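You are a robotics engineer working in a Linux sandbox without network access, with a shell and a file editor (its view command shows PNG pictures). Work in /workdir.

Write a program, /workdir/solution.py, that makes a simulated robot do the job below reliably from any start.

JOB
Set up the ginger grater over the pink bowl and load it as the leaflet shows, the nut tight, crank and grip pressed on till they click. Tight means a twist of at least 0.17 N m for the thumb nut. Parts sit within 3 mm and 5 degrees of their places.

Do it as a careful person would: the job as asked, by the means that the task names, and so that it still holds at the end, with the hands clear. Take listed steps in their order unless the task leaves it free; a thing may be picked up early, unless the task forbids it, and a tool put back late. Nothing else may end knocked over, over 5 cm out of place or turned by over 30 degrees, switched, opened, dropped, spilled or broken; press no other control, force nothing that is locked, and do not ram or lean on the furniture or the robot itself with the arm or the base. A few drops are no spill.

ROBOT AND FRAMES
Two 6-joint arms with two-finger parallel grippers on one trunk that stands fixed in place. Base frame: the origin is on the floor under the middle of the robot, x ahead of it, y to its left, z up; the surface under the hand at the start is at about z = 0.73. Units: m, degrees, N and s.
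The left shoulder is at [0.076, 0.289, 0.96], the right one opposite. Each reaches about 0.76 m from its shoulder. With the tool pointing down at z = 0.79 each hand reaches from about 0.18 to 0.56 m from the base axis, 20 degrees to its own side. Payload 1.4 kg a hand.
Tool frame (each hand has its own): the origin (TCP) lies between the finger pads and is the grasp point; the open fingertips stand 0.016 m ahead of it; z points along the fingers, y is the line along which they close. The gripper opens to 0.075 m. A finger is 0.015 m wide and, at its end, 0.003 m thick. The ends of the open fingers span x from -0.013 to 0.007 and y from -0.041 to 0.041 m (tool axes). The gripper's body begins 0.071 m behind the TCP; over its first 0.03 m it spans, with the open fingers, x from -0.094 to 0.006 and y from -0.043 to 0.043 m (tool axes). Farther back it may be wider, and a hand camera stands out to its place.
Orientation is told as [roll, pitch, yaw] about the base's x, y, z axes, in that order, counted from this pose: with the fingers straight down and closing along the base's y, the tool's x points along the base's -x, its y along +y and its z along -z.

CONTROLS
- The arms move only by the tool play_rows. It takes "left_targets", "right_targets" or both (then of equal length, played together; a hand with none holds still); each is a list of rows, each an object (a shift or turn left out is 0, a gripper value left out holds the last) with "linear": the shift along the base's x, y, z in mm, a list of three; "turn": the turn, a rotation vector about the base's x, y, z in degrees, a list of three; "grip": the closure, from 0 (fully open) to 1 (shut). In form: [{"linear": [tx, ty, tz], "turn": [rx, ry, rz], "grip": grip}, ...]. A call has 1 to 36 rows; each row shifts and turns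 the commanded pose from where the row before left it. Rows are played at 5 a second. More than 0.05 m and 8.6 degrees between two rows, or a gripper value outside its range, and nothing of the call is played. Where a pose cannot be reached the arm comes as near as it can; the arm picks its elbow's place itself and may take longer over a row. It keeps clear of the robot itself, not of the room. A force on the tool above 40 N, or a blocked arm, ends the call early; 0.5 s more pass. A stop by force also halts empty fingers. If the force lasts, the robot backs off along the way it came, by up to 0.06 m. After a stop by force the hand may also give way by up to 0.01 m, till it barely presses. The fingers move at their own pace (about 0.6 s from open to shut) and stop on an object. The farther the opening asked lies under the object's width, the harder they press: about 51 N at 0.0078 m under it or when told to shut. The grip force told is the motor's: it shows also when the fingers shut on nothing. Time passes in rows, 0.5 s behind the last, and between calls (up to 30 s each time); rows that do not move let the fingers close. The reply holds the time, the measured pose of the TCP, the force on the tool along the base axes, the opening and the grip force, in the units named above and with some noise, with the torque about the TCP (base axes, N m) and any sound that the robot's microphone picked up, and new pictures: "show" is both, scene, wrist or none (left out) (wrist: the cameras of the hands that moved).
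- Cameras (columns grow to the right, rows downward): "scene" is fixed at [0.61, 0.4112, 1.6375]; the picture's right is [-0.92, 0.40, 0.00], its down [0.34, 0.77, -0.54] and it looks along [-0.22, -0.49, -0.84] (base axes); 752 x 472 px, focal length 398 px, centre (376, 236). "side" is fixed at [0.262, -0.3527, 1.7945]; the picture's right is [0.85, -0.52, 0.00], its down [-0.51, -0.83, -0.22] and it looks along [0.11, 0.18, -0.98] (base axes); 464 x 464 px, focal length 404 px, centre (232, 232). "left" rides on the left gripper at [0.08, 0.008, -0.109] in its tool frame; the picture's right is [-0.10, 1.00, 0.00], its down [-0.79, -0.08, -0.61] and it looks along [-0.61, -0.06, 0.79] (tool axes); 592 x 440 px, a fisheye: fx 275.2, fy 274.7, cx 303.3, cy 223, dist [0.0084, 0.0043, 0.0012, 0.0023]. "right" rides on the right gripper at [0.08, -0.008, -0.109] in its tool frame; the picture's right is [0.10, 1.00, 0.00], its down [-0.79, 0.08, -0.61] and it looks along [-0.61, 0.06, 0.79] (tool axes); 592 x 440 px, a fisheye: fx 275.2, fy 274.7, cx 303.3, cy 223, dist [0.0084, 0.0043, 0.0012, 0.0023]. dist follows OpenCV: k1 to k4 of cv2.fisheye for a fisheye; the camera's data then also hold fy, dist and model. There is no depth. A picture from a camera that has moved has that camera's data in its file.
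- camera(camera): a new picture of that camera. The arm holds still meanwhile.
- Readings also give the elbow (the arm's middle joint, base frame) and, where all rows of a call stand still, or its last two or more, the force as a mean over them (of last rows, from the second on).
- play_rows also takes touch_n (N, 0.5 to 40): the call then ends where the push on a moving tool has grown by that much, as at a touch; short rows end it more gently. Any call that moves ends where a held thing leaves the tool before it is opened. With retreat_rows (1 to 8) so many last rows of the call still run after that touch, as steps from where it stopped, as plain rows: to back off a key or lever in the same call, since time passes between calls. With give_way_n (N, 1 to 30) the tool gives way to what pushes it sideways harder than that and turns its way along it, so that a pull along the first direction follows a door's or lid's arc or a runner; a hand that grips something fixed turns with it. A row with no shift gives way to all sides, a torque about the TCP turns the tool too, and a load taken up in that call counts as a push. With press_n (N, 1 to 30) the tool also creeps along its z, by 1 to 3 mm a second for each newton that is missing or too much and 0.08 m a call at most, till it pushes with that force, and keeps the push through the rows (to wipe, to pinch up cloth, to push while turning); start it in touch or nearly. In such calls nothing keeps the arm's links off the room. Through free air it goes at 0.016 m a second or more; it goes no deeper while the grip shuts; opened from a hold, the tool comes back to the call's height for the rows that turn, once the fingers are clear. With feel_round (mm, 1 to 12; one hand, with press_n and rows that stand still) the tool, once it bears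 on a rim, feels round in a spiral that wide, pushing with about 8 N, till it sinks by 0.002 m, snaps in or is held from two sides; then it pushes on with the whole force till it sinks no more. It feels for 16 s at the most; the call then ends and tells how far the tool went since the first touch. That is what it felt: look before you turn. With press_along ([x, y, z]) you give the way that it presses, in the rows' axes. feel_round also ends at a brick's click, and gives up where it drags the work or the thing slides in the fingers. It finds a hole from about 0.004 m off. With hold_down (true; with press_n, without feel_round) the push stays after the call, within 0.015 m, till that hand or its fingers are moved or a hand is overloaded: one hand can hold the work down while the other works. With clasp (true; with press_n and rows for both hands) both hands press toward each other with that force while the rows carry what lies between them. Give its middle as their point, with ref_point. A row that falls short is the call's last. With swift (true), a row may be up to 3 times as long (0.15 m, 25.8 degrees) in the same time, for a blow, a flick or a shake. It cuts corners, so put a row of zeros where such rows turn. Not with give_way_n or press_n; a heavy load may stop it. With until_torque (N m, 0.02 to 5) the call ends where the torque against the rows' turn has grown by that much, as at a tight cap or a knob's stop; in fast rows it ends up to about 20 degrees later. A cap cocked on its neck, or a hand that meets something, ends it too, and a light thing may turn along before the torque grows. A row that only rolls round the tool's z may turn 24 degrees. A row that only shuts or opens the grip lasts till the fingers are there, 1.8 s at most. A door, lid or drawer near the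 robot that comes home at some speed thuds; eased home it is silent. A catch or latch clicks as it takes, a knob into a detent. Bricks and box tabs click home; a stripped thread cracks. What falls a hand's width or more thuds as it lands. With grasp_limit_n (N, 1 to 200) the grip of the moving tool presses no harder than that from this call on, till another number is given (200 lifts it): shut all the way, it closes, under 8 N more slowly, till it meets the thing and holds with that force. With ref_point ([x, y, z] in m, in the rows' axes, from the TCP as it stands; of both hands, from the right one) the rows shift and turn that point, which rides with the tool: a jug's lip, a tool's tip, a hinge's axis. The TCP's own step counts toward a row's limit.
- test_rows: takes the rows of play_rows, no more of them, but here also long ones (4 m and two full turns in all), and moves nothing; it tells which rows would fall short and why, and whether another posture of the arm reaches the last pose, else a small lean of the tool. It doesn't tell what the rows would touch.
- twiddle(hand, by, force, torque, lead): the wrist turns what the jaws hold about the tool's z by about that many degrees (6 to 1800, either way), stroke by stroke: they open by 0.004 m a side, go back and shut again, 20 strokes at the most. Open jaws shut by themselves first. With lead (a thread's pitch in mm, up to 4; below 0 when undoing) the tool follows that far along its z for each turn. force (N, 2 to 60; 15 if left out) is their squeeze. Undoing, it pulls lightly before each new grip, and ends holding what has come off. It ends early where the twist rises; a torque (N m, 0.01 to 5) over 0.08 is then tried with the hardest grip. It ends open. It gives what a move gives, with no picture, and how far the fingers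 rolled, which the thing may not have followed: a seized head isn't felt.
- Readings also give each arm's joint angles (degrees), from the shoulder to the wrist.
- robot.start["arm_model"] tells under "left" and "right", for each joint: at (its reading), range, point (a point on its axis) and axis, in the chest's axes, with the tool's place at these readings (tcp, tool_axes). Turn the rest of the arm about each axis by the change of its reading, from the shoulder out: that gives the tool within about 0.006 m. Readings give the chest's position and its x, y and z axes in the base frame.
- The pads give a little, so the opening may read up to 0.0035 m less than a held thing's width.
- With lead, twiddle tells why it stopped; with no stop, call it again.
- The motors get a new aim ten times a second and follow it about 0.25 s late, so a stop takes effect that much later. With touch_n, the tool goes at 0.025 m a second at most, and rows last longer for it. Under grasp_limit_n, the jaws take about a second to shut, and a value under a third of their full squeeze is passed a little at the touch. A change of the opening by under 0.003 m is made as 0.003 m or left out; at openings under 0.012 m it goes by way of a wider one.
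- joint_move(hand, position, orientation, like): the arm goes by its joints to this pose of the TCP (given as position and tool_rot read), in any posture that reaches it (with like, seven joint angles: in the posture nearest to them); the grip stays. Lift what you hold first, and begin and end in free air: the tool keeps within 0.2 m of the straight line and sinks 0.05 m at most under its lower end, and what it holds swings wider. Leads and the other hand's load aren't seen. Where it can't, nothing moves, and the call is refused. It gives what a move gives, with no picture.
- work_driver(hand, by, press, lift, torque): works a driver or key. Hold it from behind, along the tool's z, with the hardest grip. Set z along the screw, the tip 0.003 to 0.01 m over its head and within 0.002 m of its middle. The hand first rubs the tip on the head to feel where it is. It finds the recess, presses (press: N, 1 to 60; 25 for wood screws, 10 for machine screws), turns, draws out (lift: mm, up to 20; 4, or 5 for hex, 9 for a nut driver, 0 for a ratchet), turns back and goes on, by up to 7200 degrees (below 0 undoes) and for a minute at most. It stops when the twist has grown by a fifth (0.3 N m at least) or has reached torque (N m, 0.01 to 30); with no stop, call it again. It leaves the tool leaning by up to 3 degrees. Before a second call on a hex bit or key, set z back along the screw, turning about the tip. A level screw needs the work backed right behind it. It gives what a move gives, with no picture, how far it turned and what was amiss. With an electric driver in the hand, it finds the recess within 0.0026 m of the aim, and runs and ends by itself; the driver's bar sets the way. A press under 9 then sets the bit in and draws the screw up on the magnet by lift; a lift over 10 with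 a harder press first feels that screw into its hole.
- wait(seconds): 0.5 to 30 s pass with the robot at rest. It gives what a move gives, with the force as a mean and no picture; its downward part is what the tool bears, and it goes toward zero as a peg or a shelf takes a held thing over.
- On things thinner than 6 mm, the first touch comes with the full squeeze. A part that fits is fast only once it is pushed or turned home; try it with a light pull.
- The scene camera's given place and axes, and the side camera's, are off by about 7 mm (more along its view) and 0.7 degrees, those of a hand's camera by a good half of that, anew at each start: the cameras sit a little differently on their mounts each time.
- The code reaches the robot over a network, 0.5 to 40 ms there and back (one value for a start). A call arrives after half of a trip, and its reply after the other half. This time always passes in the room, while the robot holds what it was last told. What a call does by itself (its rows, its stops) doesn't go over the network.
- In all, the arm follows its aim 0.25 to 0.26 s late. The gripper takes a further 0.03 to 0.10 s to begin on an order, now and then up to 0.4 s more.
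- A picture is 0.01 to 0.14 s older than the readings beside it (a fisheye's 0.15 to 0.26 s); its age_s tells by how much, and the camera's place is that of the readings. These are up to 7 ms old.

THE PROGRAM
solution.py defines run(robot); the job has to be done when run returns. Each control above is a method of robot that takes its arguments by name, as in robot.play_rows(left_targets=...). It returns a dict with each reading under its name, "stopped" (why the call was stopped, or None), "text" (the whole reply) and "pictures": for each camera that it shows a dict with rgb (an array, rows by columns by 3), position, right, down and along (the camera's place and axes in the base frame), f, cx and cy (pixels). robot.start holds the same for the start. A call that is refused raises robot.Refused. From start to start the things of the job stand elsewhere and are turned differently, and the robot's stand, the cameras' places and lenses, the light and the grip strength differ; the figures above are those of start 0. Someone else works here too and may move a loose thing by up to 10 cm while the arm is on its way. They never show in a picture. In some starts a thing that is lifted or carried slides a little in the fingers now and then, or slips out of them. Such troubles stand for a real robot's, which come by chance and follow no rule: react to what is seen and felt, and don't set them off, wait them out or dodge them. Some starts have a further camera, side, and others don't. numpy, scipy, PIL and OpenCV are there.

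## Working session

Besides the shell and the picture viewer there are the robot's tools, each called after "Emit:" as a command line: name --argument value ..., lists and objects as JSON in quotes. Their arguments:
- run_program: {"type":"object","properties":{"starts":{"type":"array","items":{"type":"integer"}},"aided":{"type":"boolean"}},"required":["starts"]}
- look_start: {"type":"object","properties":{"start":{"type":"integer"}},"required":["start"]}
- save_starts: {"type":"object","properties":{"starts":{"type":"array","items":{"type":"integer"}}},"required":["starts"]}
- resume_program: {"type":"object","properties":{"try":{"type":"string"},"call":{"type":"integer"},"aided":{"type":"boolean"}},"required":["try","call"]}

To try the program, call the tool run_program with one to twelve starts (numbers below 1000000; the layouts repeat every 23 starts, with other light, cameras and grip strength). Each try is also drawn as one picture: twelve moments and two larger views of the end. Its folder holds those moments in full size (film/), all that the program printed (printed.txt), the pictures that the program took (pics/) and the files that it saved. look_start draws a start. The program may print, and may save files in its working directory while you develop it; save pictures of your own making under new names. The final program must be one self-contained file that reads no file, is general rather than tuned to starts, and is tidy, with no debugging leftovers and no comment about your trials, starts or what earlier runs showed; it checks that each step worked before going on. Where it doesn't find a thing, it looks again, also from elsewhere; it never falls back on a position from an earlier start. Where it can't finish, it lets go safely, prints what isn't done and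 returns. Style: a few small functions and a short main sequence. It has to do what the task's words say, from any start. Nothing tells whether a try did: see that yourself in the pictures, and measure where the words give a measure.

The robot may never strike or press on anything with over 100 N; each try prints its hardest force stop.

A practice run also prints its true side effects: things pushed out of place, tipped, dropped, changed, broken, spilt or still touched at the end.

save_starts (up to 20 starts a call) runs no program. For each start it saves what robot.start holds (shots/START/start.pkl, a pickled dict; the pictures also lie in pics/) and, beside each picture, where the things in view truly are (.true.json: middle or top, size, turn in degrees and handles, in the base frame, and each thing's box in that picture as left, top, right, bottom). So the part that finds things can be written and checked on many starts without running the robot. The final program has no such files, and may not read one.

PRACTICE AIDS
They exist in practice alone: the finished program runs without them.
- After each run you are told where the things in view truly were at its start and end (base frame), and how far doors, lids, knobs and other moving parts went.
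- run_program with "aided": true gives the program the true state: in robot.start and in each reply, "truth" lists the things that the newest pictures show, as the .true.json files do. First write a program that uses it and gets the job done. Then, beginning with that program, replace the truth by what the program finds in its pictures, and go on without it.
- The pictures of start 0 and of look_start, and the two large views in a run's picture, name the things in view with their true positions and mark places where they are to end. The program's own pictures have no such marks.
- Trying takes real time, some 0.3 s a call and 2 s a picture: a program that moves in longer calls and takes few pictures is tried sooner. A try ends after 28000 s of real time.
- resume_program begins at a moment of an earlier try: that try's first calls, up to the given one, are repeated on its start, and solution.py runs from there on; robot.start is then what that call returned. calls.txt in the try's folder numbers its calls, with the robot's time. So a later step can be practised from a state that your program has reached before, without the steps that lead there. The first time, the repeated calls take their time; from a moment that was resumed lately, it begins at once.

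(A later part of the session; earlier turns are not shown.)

View /workdir/v/a.png

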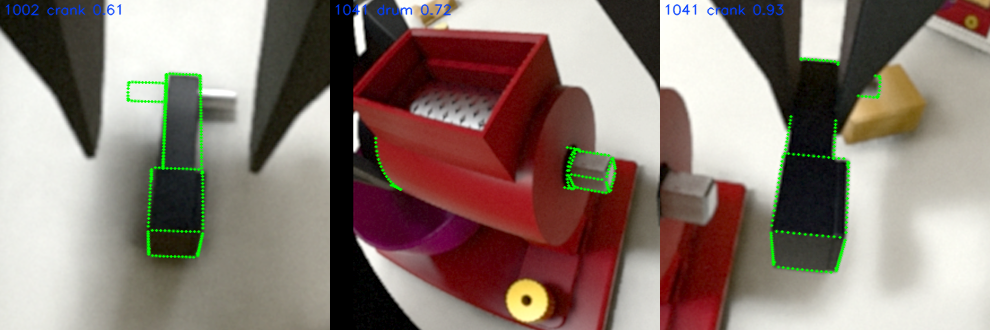

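```bash
cd /workdir; C=120 ./L 074_start176 1053 1270 | grep -v "grp\|see l\|see r crank" | head -90; cat runs/074_start176/printed.txt | tail -20; ls runs/074_start176; cat dev/show.py
```

```text
 0 STEP finding the parts
1053 miss [-0.6 -1.1 13.7 -0. -0.2 -0.3]
1056 slid 2.06 of 6.84 F -4.54
1056 miss [-0.7 -1.8 11.9 -0.8 -0.1 -0.6]
1062 miss [-0.2 -0.3 14.1 0. 0. 0.8]
1065 slid 2.70 of 7.23 F -4.38
1065 miss [-0.4 -1.1 11.8 -0.8 0.3 0.8]
1069 see r drum 0.56 38 d [-1.5 -0.1 -0.9 -0.1 -0.3 -0.] sd 0.99
1073 miss [1.1 -1. 15.2 -0. -0.1 1.1]
1076 slid 3.26 of 8.29 F -3.85
1076 miss [0.3 -1.7 12.3 -0.8 0.3 1.]
1082 miss [1.3 1.2 13.6 -0.1 -0.1 0.1]
1084 slid 1.14 of 6.73 F -2.70
1084 miss [0.4 -1. 12.7 -0.5 0. 0.]
1090 miss [-0.6 0.2 14. -0. 0.2 -1.1]
1092 slid 1.77 of 7.11 F -8.81
1092 miss [-1.5 0.1 12.5 -0.8 0.4 -1.2]
1093 > frame_mouth right _
1097 see r drum 0.63 41 d [-1.6 -0.3 -0.8 0.2 -0.5 -0.1] sd 1.10
1101 miss [1.3 -1.3 14.6 -0.2 0.1 -1.]
1104 slid 3.11 of 7.69 F 0.15
1104 miss [-0. -2.1 11.5 -0.8 -0. -1.5]
1110 miss [-0.7 1.4 14.5 0. 0.1 -0.4]
1112 slid 2.06 of 7.61 F -2.52
1112 miss [-1.1 0.8 12.8 -0.7 0.5 -0.9]
1118 miss [-0.4 -1.5 13.9 -0.2 0.1 0.7]
1121 slid 2.85 of 6.99 F -6.50
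1121 miss [-0.2 -2.1 11.5 -0.8 0.5 0.7]
1125 see r drum 0.60 39 d [-2.1 -0.7 -1.4 0.1 -0.5 0.] sd 1.15
1129 miss [1.7 0.2 14.5 -0.2 -0.2 1.2]
1132 slid 3.49 of 7.58 F -1.38
1132 miss [0.4 -1.4 11.4 -0.8 0.3 0.9]
1138 miss [-1.6 -1.4 14.9 0.1 -0.1 0.6]
1141 slid 2.61 of 7.97 F -5.20
1141 miss [-2.8 -0.2 12.8 -1. 0.4 0.4]
1147 miss [0.6 -1.8 14.3 0.1 -0.1 -0.7]
1150 slid 3.40 of 7.36 F -1.33
1150 miss [-0.1 -1.8 11.3 -0.7 0.3 -1.]
1151 > frame_mouth right _
1155 see r drum 0.64 41 d [-0.7 -0.3 0.1 -0.3 -0. 0.1] sd 1.14
1159 miss [-0.8 2.1 14.8 -0.3 0.2 -1.2]
1162 slid 2.32 of 7.91 F -3.59
1162 miss [-1.2 0.6 12.7 -1. 0.2 -1.3]
1168 miss [-0.2 -1.3 15. -0.2 -0. -0.9]
1172 slid 4.55 of 8.06 F -2.30
1172 miss [-0.1 -2.7 10.9 -0.9 0.5 -0.8]
1178 miss [2.6 -0.3 14.5 -0.3 -0.2 0.4]
1182 slid 3.79 of 7.60 F -1.12
1182 miss [0. -3. 11.2 -1.4 0.2 0.3]
1186 see r drum 0.59 41 d [-2.2 -1.3 -1.4 0. -0.4 0.1] sd 1.10
1190 miss [0.2 0.4 14.9 -0. -0.3 1.4]
1193 slid 2.87 of 8.01 F -7.12
1193 miss [-1.3 0.7 12.8 -1.1 0.5 0.8]
1199 miss [0.4 -2.4 14.5 0.2 0.1 1.]
1202 slid 3.47 of 7.55 F -5.54
1202 miss [-0. -2.7 11.6 -1.1 0.6 0.6]
1203 SETBACK the crank does not go in
1203 miss [0.4 -0.3 25.7 0.8 -0.8 0.8]
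1206 slid 9.38 of 8.24 F 9.61
1206 > let_go left
1209 > put_aside right ..
1209 > set_down right [368.7 -229.9 743. 87.5 -28.8 -36.6]
1219 slid 7.41 of 16 F 4.16
1219 > let_go right _
1222 > fetch grip _
1222 > inspect grip
1226 > scan _
1226 see r base 0.00 0 d [0. -0. 0. 0. 0. 0.] sd 9.70
1226 see r hopper 0.63 86 d [-3.7 1.2 -1.3 0.6 0.1 -0.8] sd 5.57
1226 see r ginger 0.00 0 d [0. -0. -0. 0. 0. 0.] sd 7.39
1226 see r second_ginger 0.00 0 d [0. 0. -0. 0. 0. 0.] sd 5.95
1226 see r hopper 0.63 87 d [-0.7 0.7 0.5 0.1 -0.4 -0.3] sd 1.24
1226 see r hopper 0.63 88 d [-0.5 0.6 0.4 0. -0.4 -0.2] sd 0.97
1226 see r grip 0.75 58 d [-1. -0.4 1.2 0.5 -0.1 0.2] sd 1.12
1226 see r grip 0.75 58 d [-0.3 0.1 0. 0.1 0.1 0.] sd 0.76
1226 > find grip
1226 > fetch crank _
1226 > inspect crank
1229 > scan _
1229 see r base 0.00 0 d [0. -0. 0. 0. 0. 0.] sd 4.15
1229 see r hopper 0.64 67 d [2. -0.6 0.1 -0.1 -0.3 -0.1] sd 3.28
1229 see r grip 0.85 40 d [0.3 -0.4 -0.7 -0.1 0. -0.1] sd 1.46
1229 see r ginger 0.00 0 d [-0. 0. -0. 0. 0. 0.] sd 4.02
1229 see r second_ginger 0.00 0 d [0. 0. 0. 0. 0. 0.] sd 3.22
1229 see r pusher 0.93 194 d [-0.2 -0.3 0.3 -0.1 -0.2 0.2] sd 1.21
1229 > find crank
1229 > pick right crank [37. 12. 7. 0. -127.3 127.3] 14
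1245 > back_drum _
1264 slid 1.88 of 20 F 7.59
1266 > enter right _ 6.90
crank: the pusher slipped out of the fingers
crank: a move was stopped: stopped in row 1 (right hand): the held thing left the tool; the commanded pose is now the measured one
crank: the crank lies the other way round
crank: the crank does not go in
crank: the crank does not go in
crank: the crank does not go in
crank: the crank does not go in
crank: the crank does not go in
Not done: crank, grip, letting the crank hang, hopper, first ginger, second ginger, pusher
calls.txt
film
film.png
log.txt
pics
printed.txt
rec.pkl
solution.py
"""show.py run [n or n:name or a-b ...]"""
from load import *
K=dict(base=BASE,bowl=BOWL,drum=DRUM,cradle=CRADLE,housing=HOUSING,column=COLUMN,pusher=PUSHER,crank=CRANK,ginger=GINGER,second_ginger=GINGER,nut=NUT,grip=GRIP,hopper=HOPPER)
if 'LEAFLET' in globals(): K['leaflet']=LEAFLET
SH=dict({k:v.shape for k,v in K.items()},FINGER=FINGER,PALM=PALM)
@functools.cache
def last(d):
    R=pickle.load(open(d+'/rec.pkl','rb')); return R[3] if len(R)>3 else R[0][-1]['k']
def picture(d,n,cam):
    fs=sorted((f[:-4] for f in glob.glob(d+'/pics/*.png') if '/000_' not in f),key=lambda f:int(f.split('/')[-1].split('_')[0]))
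    f=fs[n-1+len(fs)-last(d)] if n else f'{d}/pics/000_{cam}'; p=json.load(open(f+'.json')); p['rgb']=cv2.imread(f+'.png')[...,::-1].copy(); return p
if __name__=='__main__':
    d=glob.glob('/workdir/runs/'+sys.argv[1])[0]; rec=pickle.load(open(d+'/rec.pkl','rb'))[0]; ims=[]; N=int(os.environ.get('N',330)); pad=int(os.environ.get('PAD',14))
    for a in sys.argv[2:]:
        rng,_,name=a.partition(':'); lo,_,hi=rng.partition('-')
        for r in rec:
            if int(lo)<=r['n']<=int(hi or lo) and r['name'].startswith(name):
                v=View(picture(d,r['k'],r['cam']),None)
                ims.append(overlay(v,[([(SH[r['name']],EYE)],r[os.environ.get('WHICH','pose')])],n=N,pad=pad,blockers=[(SH[s],p) for s,p in r['blockers'] if s in SH],text=f"{r['n']} {r['name']} {r['score']:.2f}"))
    sheet(ims,min(len(ims),1330//N))
```

```bash
cd /workdir/dev; N=440 PAD=6 python3 show.py 074_start176 1041:drum 1069:drum 1097:drum 1267:drum 1155:drum 1042:drum; python3 - <<'E'
from show import *
d='/workdir/runs/074_start176'
rec=pickle.load(open(d+'/rec.pkl','rb'))[0]
ims=[]
for n in (1041,1069,1097):
    r=[r for r in rec if r['n']==n and r['name']=='drum'][0]
    p=picture(d,r['k'],r['cam'])
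    v=View(p,None)
    c=v.project(at(r['pose'],[(0,0,-50)]))[0] if hasattr(v,'project') else None
    print(c)
    x,y=map(int,c[:2]) 
    im=p['rgb'][max(y-35,0):y+35,max(x-35,0):x+35]
    ims.append(cv2.resize(im,(440,440),interpolation=cv2.INTER_CUBIC))
cv2.imwrite('/workdir/v/b.png',np.hstack(ims)[...,::-1])
E
cat ../src/30_parts.py
```

```text
[383.32 144.51]
[356.66 136.3 ]
[356.31 129.96]
# ---------------------------------------------------------------- the parts

def both(half, middle=0.0):
    return middle - half, middle + half


def square(half, z, x=0.0, y=0.0):
    return both(half, x), both(half, y), z


def base_shape():
    posts = [lathe([(15.65, 2.9), (31, 2.9)], shift(60, -52.1)), lathe([(15.65, 4), (26.7, 4), (28.2, 2.5)], shift(60, 30), (1,))]
    corners = [[[94.2 * x, 64.1 * y, 9.8, -y * math.sin(a), x * math.cos(a), 0, 5.8, 0, side, 4]]
               for x, y, side in itertools.product((1, -1), repeat=3) for a in np.radians([15, 30, 45, 60, 75])]
    return Shape([box(both(100), both(69.9), (4, 15.65), 5.8), *posts], [], [ring(shift(-39, 0, 16.4), 34.8, 2.3), *corners], RED, (0, 19))


def bowl_shape():
    wall = [(0, 28), (10, 42), (22, 52), (38, 59), (60, 62)]
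    shape = Shape([lathe(wall)], [lathe([(max(h, 3), r - 3) for h, r in wall] + [(99, 59)])], tint=PINK)
    flank = ring(shift(z=48), 25, 50) * (0.4, 0.4, 1, 1, 1, 1, 1, 1, 1, 2)
    shape.lines = np.vstack([ring(shift(z=60), 63.5), flank[flank[:, 8] == 1]])
    shape.half[:2] = 63.5
    return shape


def finger_shape():
    tip, middle, root = ((-5.6, 7.7), (-0.7, 1.75), 12.5), ((-26.7, 8.1), (0.2, 6.3), -14.5), ((-48.6, 8.5), (1.1, 16.7), -40)
    shape = Shape([wedge(middle, tip), wedge(root, middle), wedge(((-66, 9), (1.5, 23), -60), root)], tint=DARK)
    shape.lines = shape.lines[shape.lines[:, 2] > -39.9]
    return shape


def pinch(point, yaw=0.0, bite=8.0, lean=0.0, tilts=range(-180, 180, 10)):
    """Tool poses that close on a point along one line, with the fingertips so far past the point."""
    return [shift(*point) @ turn("z", yaw) @ turn("x", lean) @ turn("z", flip) @ turn("y", 180 + tilt) @ shift(z=bite - 16)
            for flip in (0, 180) for tilt in tilts]


def half_turn(axis, *point):
    return shift(*point) @ turn(axis, 180) @ inv(shift(*point))


def stances(shape, folds):
    """The ways in which a shape may come to lie when it falls over."""
    points = shape.middle + shape.half * np.random.default_rng(0).uniform(-1, 1, (4000, 3))
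    centre, planes = points[shape.gap(points) < 0].mean(0), ConvexHull(shape.corners).equations
    for down in [(0, 0, -1), (1, 0, 0), (0, 1, 0), (-1, 0, 0), (0, -1, 0), (0, 0, 1)][:{1: 6, 2: 3}.get(folds, 2)]:
        for _ in range(9):
            *down, offset = planes[np.argmin(planes[:, :3] @ down / (planes[:, :3] @ centre + planes[:, 3]))]
        roll = math.degrees(math.atan2(down[1], down[0])) * (folds < 4)
        yield shift(z=-offset) @ turn("y", math.degrees(math.acos(-round(down[2], 6)))) @ turn("z", -roll)


def stance_near(rests, pose):
    """Which of the rests a pose is nearest to, and that rest turned as the pose is."""
    way = np.argmax(rests[:, 2, :3] @ pose[2, :3])
    return way, turn("z", yaw_of(pose @ inv(rests[way]))) @ rests[way]


class Kind:
    """What is known of a part beforehand. It looks the same so many folds round its z, and goes into place down its z.
    Its twin is the half turn after which it looks nearly the same."""

    def __init__(self, shape, pinches=(), folds=1, rests=(EYE,), squeeze=200, twin=None, weight=0.3):
        self.shape, self.rests, self.squeeze, self.twin, self.weight = shape, np.array(rests), squeeze, twin, weight
        self.folds = turn("z", np.arange(folds) * 360 / folds)
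        self.falls = np.array([*rests, *(s for s in stances(shape, folds) if abs(s[2, 2] - rests[0][2, 2]) > 0.3)])
        self.grasps = np.array([grasp for _, grasps in pinches for grasp in grasps])
        self.widths = np.array([width for width, grasps in pinches for _ in grasps])
        points = np.vstack([shape.corners, shape.lines[:, :3]])
        self.skin = points[np.unique((points / 14).round(), axis=0, return_index=True)[1]]


ROUND = 24
FINGER = finger_shape()
PALM = Shape([box((-94, 6), both(43), (-85, -62)), lathe([(-200, 30), (-85, 30)], shift(-44))])
BASE = Kind(base_shape(), twin=half_turn("z"))
BOWL = Kind(bowl_shape(), [(4, pinch((59.5, 0, 52), 90, lean=8))], ROUND, squeeze=25, weight=1.2)
COLUMN = Kind(Shape([slab(both(18), both(53), (0, 6), 8), box(both(16), both(15, 11), (3.4, 52), 2.6),
                     box(*square(10.1, (52, 67.9), y=11)), wedge(square(10.1, 67.9, y=11), square(8, 70, y=11))],
                    [lathe([(0, 4.6), (6, 4.6)], shift(y=41)), lathe([(0, 3.6), (6, 3.6)], shift(y=-41))],
                    tint=RED, tinted=(-1, 52.5)),
              [(30, pinch((0, 11, 40))), (32, pinch((0, 11, 40), 90))], twin=half_turn("z", 0, 11), weight=2)
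NUT = Kind(Shape([lathe([(0, 8), (6.4, 8)]), lathe([(6.4, 12.1), (19, 12.1)])], [lathe([(0, 2.9), (19, 2.9)])], tint=TAN, matt=False),
           [(24.2, pinch((0, 0, 13), bite=7)), (24.2, pinch((0, 0, 13), bite=4, tilts=[*range(30, 90, 5), *range(275, 335, 5)])),
            (24.2, pinch((0, 0, 9.5), bite=3, tilts=range(90, 271, 5))), (19, pinch((0, 0, 9.5), bite=4, lean=90, tilts=[0]))], ROUND)
NUT.falls = np.array([*NUT.falls, half_turn("x", 0, 0, 9.5)])
BARREL = shift(z=52.3) @ turn("y", 90)
HOUSING = Kind(Shape([lathe([(-39.3, 30), (39.3, 30)], BARREL), box((-37, 34.06), both(20.9), (67.3, 97)),
                      box((-14.5, 25.6), both(17.5), (0, 21))],
                     [lathe([(-39.3, 25.76), (34, 25.76)], BARREL), lathe([(34, 8.5), (39.3, 8.5)], BARREL),
                      box((-33.9, 31), both(17.8), (83.6, 97)), box(both(28.8, -1.5), both(14.6), (52.3, 83.6)),
                      wedge(square(12, 0, 5.5), square(10.4, 2, 5.5)), box(*square(10.4, (2, 18), 5.5))], tint=RED),
               [(41.8, pinch((0, 0, 88))), (60, pinch((0, 0, 52.3))), (40.1, pinch((5.5, 0, 10), 90, bite=0)),
                *((3.1, pinch((x, 0, 93), 90, bite=4)) for x in (32.5, -35.5))],
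               twin=half_turn("z"), weight=1.6)
DRUM = Kind(Shape([lathe([(36.5, 28.5), (58.5, 28.5)]), lathe([(-33.4, 25.3), (36.5, 25.3)]),
                   lathe([(-44.6, 7.5), (-33.4, 7.5)]), box(*square(5.05, (-58.5, -44.6)))],
                  [lathe([(-31, 22.9), (58.5, 22.9)], creases=(1,))], [ring(shift(z=-31), 25.3)], DARK, (36, 59)),
            [(57, pinch((0, 0, 49), yaw)) for yaw in range(0, 90, 15)]
            + [(50.6, pinch((0, 0, -26), yaw, 1.5, tilts=[*range(115, 150, 5), *range(215, 250, 5)])) for yaw in (-5, 0, 5)],
            4, [shift(z=28.5) @ turn("y", -90), shift(z=26.8) @ turn("y", -87.4)], weight=1.3)
DRUM.shape.patches.append(circle(shift(z=-33), 25.3, 24))
CRANK = Kind(Shape([box(*square(12, (0, 18))), box((12, 56), both(8), (0, 14)),
                    lathe([(0, 8), (14, 8)], shift(56)), lathe([(14, 4), (29.7, 4)], shift(56))],
                   [wedge(square(6.8, 0), square(5.3, 1.5)), box(*square(5.3, (1.5, 13)))], tint=DARK, tinted=(-1, 18.5)),
             [*((14, pinch((x, 0, 7), bite=4, lean=90)) for x in (32, 37, 42)), (18, pinch((0, 0, 9), bite=4, lean=90)),
              *((8, pinch((56, 0, 24), yaw, bite=3)) for yaw in range(0, 180, 10))],
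             rests=[shift(z=13) @ turn("y", 5.2) @ turn("x", side) for side in (90, -90)], twin=half_turn("x", 0, 0, 7))
GRIP = Kind(Shape([lathe([(0, 11.9), (16.4, 11.9)], creases=(0,)), lathe([(16.4, 11.9), (26.8, 12.7), (33, 9.1)], creases=(1, 2))],
                  [lathe([(0, 5.8), (1.5, 4.2)]), lathe([(1.5, 4.2), (15, 4.2)], creases=())], tint=TAN),
            [(25, pinch((0, 0, 13), bite=7, tilts=range(-180, 180, 5)))], ROUND, [shift(z=11.9) @ turn("y", 88.5)], twin=half_turn("x", 0, 0, 16.5))
HOPPER = Kind(Shape([box(both(32), both(17.55), (0, 56))], [box(both(28.9), both(14.45), (0, 56))], tint=GLASS, matt=False),
              [(35.1, pinch((0, 0, 44))), (64, pinch((0, 0, 44), 90))], 2, squeeze=20)
END_TO_END = (35, pinch((0, 0, 18), bite=-5, lean=90))
GINGER = Kind(Shape([lathe([(0, 11.4), (36, 11.4)])], tint=TAN),
              [(22.8, pinch((0, 0, 33), bite=4, tilts=range(-60, 61, 5)) @ shift(-2.5)), (22.8, pinch((0, 0, 27), bite=5)), END_TO_END],
              ROUND, squeeze=6)
PUSHER = Kind(Shape([box(both(28), both(13.6), (2, 45)), wedge((both(26), both(11.6), 0), (both(28), both(13.6), 2)),
                     wedge((both(28), both(13.6), 45), (both(26), both(11.6), 47)),
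                     lathe([(47, 8), (56.5, 12.9), (66.8, 12.9), (69, 10)], creases=(1, 2))], tint=TAN),
              [(27.2, pinch((0, 0, 39), bite=7)), (56, pinch((0, 0, 39), 90, bite=7))], 2, weight=0.7)
POSTS = np.array([(60, 30, 25), (60, -52.1, 25)])
POST_HOLDS = [Kind(BASE.shape, [(width, pinch(post, yaw, 5, tilts=range(-40, 41, 10))) for yaw in range(0, 180, 15)])
              for post, width in zip(POSTS, (8, 5.8))]
HUB_PRESS = Kind(CRANK.shape, [(0, pinch((0, 0, 28), yaw, 0, lean, (-15, 0, 15))) for yaw in range(0, 180, 15) for lean in (-30, -15, 0, 15, 30)])
GRIP_CLAMP = Kind(Shape([lathe([(0, 12.5), (26, 12.5)])]), [(47, pinch((0, 0, z), bite=6, lean=90)) for z in (5, 8)])
GINGER_ENDS = Kind(GINGER.shape, [END_TO_END])
TOWER = Shape([box((-103, 100), both(70), (0, 76)), box((-10, 150), both(35), (0, 210))])
CRADLED = shift(9, 0, 34) @ turn("y", -90)
CRADLE = Kind(Shape([box(both(45), both(34), (0, 24))], tint=TAN), folds=2)
```

View /workdir/v/a.png

```text
The path /workdir/v/a.png does not exist. Please provide a valid path.
```

View /workdir/v/b.png

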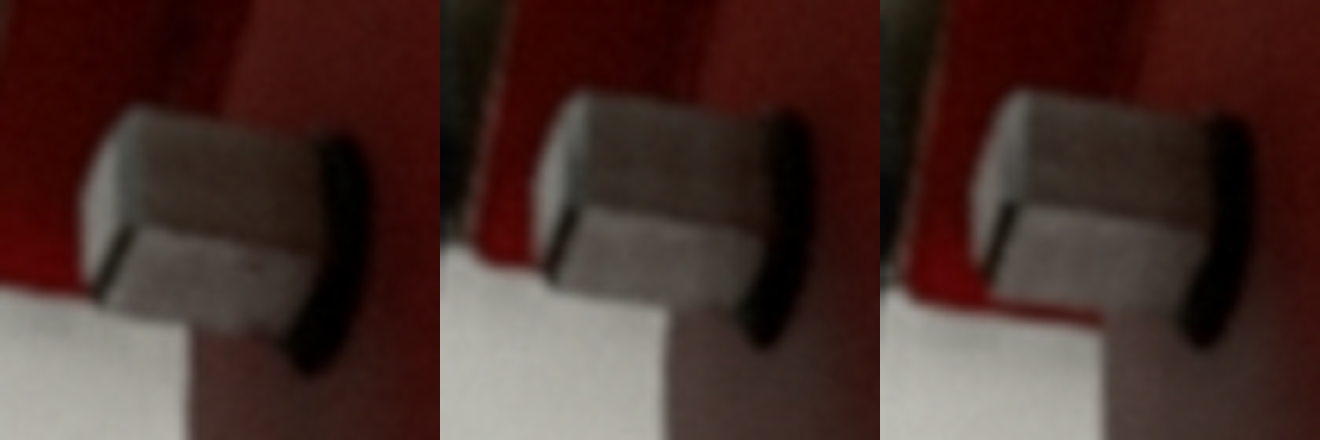

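```bash
cd /workdir/dev; python3 - <<'E'
from show import *
d='/workdir/runs/074_start176'
rec=pickle.load(open(d+'/rec.pkl','rb'))[0]
ims=[]
for n in (1041,1069,1097,1155,1267,1500,1700,1950):
    r=[r for r in rec if r['n']>=n and r['name']=='drum' and r['cam']=='right'][0]
    p=picture(d,r['k'],r['cam'])
    v=View(p,None)
    c=v.project(at(r['pose'],[(0,0,-50)]))[0]
    x,y=map(int,c[:2]) 
    im=p['rgb'][max(y-35,0):y+35,max(x-35,0):x+35]
    im=np.ascontiguousarray(np.clip(cv2.resize(im,(330,330),interpolation=cv2.INTER_CUBIC)*1.5,0,255).astype(np.uint8))
    s=330/70
    for a,b in ((1,1),(1,-1),(-1,1),(-1,-1)):
        q=v.project(at(r['pose'],[(5.05*a,5.05*b,-58.5),(5.05*a,5.05*b,-44.6)]))[:,:2]
        q=((q-(x-35,y-35)+0.5)*s).astype(int)
        cv2.line(im,tuple(q[0]),tuple(q[1]),(0,255,0),1)
    cv2.putText(im,str(r['n']),(5,20),0,0.6,(255,255,0),1)
    ims.append(im)
cv2.imwrite('/workdir/v/b.png',np.vstack([np.hstack(ims[:4]),np.hstack(ims[4:])])[...,::-1])
E
cd ..; grep -n "fit_drum\|STEP\|drum" runs/074_start176/log.txt | sed 's/  */ /g' | awk -F: '$1<1100' | grep -v " see \| grp " | cut -c1-160 | tail -20; C=120 ./L 074_start176 800 958 | tail -90
```

```text
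111: 23 STEP setting the base in reach
285: 152 STEP bowl
341: 195 STEP column
407: 248 STEP thumb nut
783: 658 STEP housing
845: 709 STEP drum
846: 709 > fetch drum _
847: 709 > inspect drum
854: 713 > find drum
855: 713 > pick left drum [ 8.3 -0.7 -37.9 -52.7 2.3 167.1] 50.60
856: 713 > take_hold left drum [ 8.3 -0.7 -37.9 -52.7 2.3 167.1] 50.60
870: 743 > inspect drum
875: 747 > find drum
876: 747 > pick right drum [ 7.5 -0. 46.3 103.2 -0. -147.4] 57.00
877: 747 > take_hold right drum [ 7.5 -0. 46.3 103.2 -0. -147.4] 57.00
891: 772 > inspect drum
897: 774 > find drum
899: 775 > pick left drum [ 5.9 -1.6 54.1 -17. -129.1 -7.9] 57.00
900: 775 > take_hold left drum [ 5.9 -1.6 54.1 -17. -129.1 -7.9] 57.00
950: 838 STEP crank
 865 see r pusher 0.93 236 d [-0.1 0.1 -0.2 -0.1 -0.2 0.1] sd 0.85
 865 see r hopper 0.77 80 d [-0.1 -0.1 -0. 0. -0.1 -0.1] sd 0.50
 865 > inspect grip
 868 > scan _
 868 see r base 0.83 85 d [0.8 -2.4 -0.4 -0.7 0.1 -0.2] sd 3.67
 868 see r hopper 0.00 0 d [0. 0. 0. 0. 0. 0.] sd 1.75
 868 see r crank 0.18 3 d [-0.7 -0.2 -0.2 0. 0. -0.] sd 5.78
 868 see r ginger 0.46 5 d [-1.8 1.3 0.5 -0.1 -0.3 0.2] sd 2.11
 868 see r second_ginger 0.86 13 d [-0.7 6.5 0.5 0. -0. 0.1] sd 1.89
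 868 see r grip 0.77 58 d [-0.1 -1.3 1.3 0.3 -0.4 -0.1] sd 1.49
 868 see r grip 0.76 57 d [-0.1 -0.1 0. 0. -0.2 -0.] sd 0.74
 868 > find grip
 868 > clear_away pusher [181. -261.2 730. 0. 0. 0.] [324.7 -334.5 730. 0. 0. 0.]
 868 > fetch pusher _
 868 > inspect pusher
 870 > scan _
 870 see r base 0.00 0 d [0. 0. 0. 0. 0. 0.] sd 3.26
 870 see r hopper 0.94 34 d [1.5 -1.1 0.8 -0.2 0. 0.3] sd 3.39
 870 see r crank 0.52 3 d [-1.2 -1.2 -1.6 0.1 -0. -0.1] sd 5.58
 870 see r grip 0.78 53 d [-0.7 1.1 0.3 -0.1 -0.2 0.2] sd 1.51
 870 see r ginger 0.00 0 d [0. 0. -0. 0. 0. 0.] sd 2.03
 870 see r second_ginger 0.00 0 d [0. 0. -0. 0. 0. 0.] sd 4.10
 870 see r pusher 0.67 154 d [-0.8 -1. 1.3 0.5 0.2 -0.3] sd 0.67
 870 see r pusher 0.67 154 d [-0.6 -1. 1. 0.4 0.2 -0.3] sd 0.60
 870 > find pusher
 870 > pick right pusher [-0. -8.9 37.4 -61.9 61.9 73.7] 56.00
 874 see r pusher 0.90 214 d [2.2 0.4 -0.7 -0.3 0.2 -0.3] sd 3.07
 876 see r pusher 0.86 231 d [-0.2 0.4 0.8 -0.1 -0.1 0.1] sd 1.34
 878 see r pusher 0.74 213 d [-0. -0.2 0.4 -0.2 -0.1 -0.] sd 1.10
 884 see r pusher 0.76 232 d [0.3 -0.2 0.6 -0. 0. 0.1] sd 2.42
 884 > put_aside right ..
 884 > set_down right [455.5 -204.2 743.4 -51.9 52.8 -73.2]
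 887 see r pusher 0.75 220 d [0.1 0.1 0.2 0.1 -0. 0.2] sd 0.54
 895 slid 5.24 of 16 F 4.14
 895 > let_go right _
 898 > inspect grip
 901 > scan _
 901 see r base 0.95 100 d [1.8 1.4 -1.1 -0.1 -0.1 -0.5] sd 9.27
 901 see r hopper 0.91 19 d [-0.8 0.5 -0.1 0.1 0. -0.2] sd 1.54
 901 see r crank 0.47 9 d [1.7 -0.3 -1.1 0.1 -0.6 -0.2] sd 5.57
 901 see r ginger 0.00 0 d [0. 0. 0. 0. 0. 0.] sd 2.21
 901 see r second_ginger 0.88 11 d [2.9 1.2 -0. 0.2 0.2 -0.1] sd 4.11
 901 see r grip 0.79 50 d [-0.8 0.5 0.3 -0.3 -0. 0.] sd 1.20
 901 see r grip 0.79 50 d [-0.3 0.2 -0. -0.3 0. 0.] sd 0.77
 901 > find grip
 901 > pick right grip [-7.4 0. 7.8 83.1 -0. 159.7] 25
 904 see r grip 0.78 40 d [-1. -0.9 0.7 0.1 -0.2 -0.2] sd 1.77
 906 see r grip 0.87 73 d [0.2 -0.6 0.5 -0.1 0. -0.2] sd 1.08
 908 see r grip 0.72 51 d [0. -0.2 0.1 -0.2 -0. -0.1] sd 0.88
 909 LAG [3.3 -1.9 3.9]
 910 LAG [3.2 -2.1 4.1]
 911 LAG [2.3 -1.8 3.1]
 915 LAG [3.2 -1.8 3.8]
 916 see r grip 0.74 35 d [0.7 0.5 -1.3 -0.8 -0.9 0.] sd 1.89
 916 > set_down right [299.2 -316.3 741.9 -73.2 64.8 75.1]
 918 see r grip 0.73 35 d [0.1 0.1 -0.1 0.3 -0.4 0.] sd 1.15
 926 slid 7.89 of 16 F 2.44
 926 > let_go right _
 929 > inspect grip
 932 > scan _
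 932 see r base 0.00 0 d [0. 0. 0. 0. 0. 0.] sd 8.74
 932 see r hopper 0.79 139 d [-0.1 -0. 0.8 -0.7 -0.2 0.3] sd 4.93
 932 see r crank 0.00 0 d [0. -0. 0. 0. 0. 0.] sd 5.57
 932 see r ginger 0.00 0 d [0. 0. 0. 0. 0. 0.] sd 4.48
 932 see r second_ginger 0.00 0 d [-0. -0. 0. 0. 0. 0.] sd 4.31
 932 see r hopper 0.79 139 d [-0.1 0.1 0.1 -0.3 -0.1 -0.] sd 0.65
 932 see r grip 0.78 51 d [0. 0.2 2. 0.9 0.1 -0.] sd 8.51
 932 see r grip 0.79 51 d [-0. 0. -0. 0.1 0.1 0.] sd 0.75
 932 > find grip
 932 > fetch crank _
 932 > inspect crank
 935 > scan _
 935 see l base 0.85 139 d [0. 0.1 -2.6 0.1 -0.7 -0.5] sd 6.65
 935 see l hopper 0.70 30 d [-1.6 2.1 0.1 -0.2 -0.1 0.] sd 2.74
 935 see l grip 0.74 15 d [-0.2 0.8 -0.3 -0. -0.1 0.] sd 1.39
 935 see l ginger 0.00 0 d [-0. 0. 0. 0. 0. 0.] sd 2.00
 935 see l second_ginger 0.00 0 d [0. 0. 0. 0. 0. 0.] sd 3.52
 935 see l crank 0.81 87 d [-6.6 -2.1 -2.2 0.4 -0.7 0.] sd 5.57
 935 see l pusher 0.86 72 d [0.3 0.1 -10.6 0. -2.3 -0.1] sd 8.68
 935 see l pusher 0.86 71 d [0.3 0.2 -0.2 0. -0.1 -0.1] sd 1.74
 935 > find crank
 935 > pick left crank [36.1 11.3 7. 89. -15.7 -15.7] 14
 938 see l crank 0.79 78 d [-0.5 -0.6 -1.7 0.6 0.9 -0.6] sd 2.59
 940 see l crank 0.84 91 d [-1.2 -0.5 -0.3 0.2 0.3 -0.4] sd 1.16
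 942 see l crank 0.84 95 d [-1.1 1.2 0.9 -0.5 0.1 -0.3] sd 0.96
 946 see l crank 0.83 91 d [0.1 0.7 -1.3 1.4 -0.9 -0.1] sd 2.23
 946 > set_down left [224.6 -246. 743. 72.3 61.2 54.4]
 950 see l crank 0.78 87 d [0.1 0.1 -0. 0.1 0. 0.1] sd 0.70
 958 slid 6.46 of 16 F 2.74
 958 > let_go left _
```

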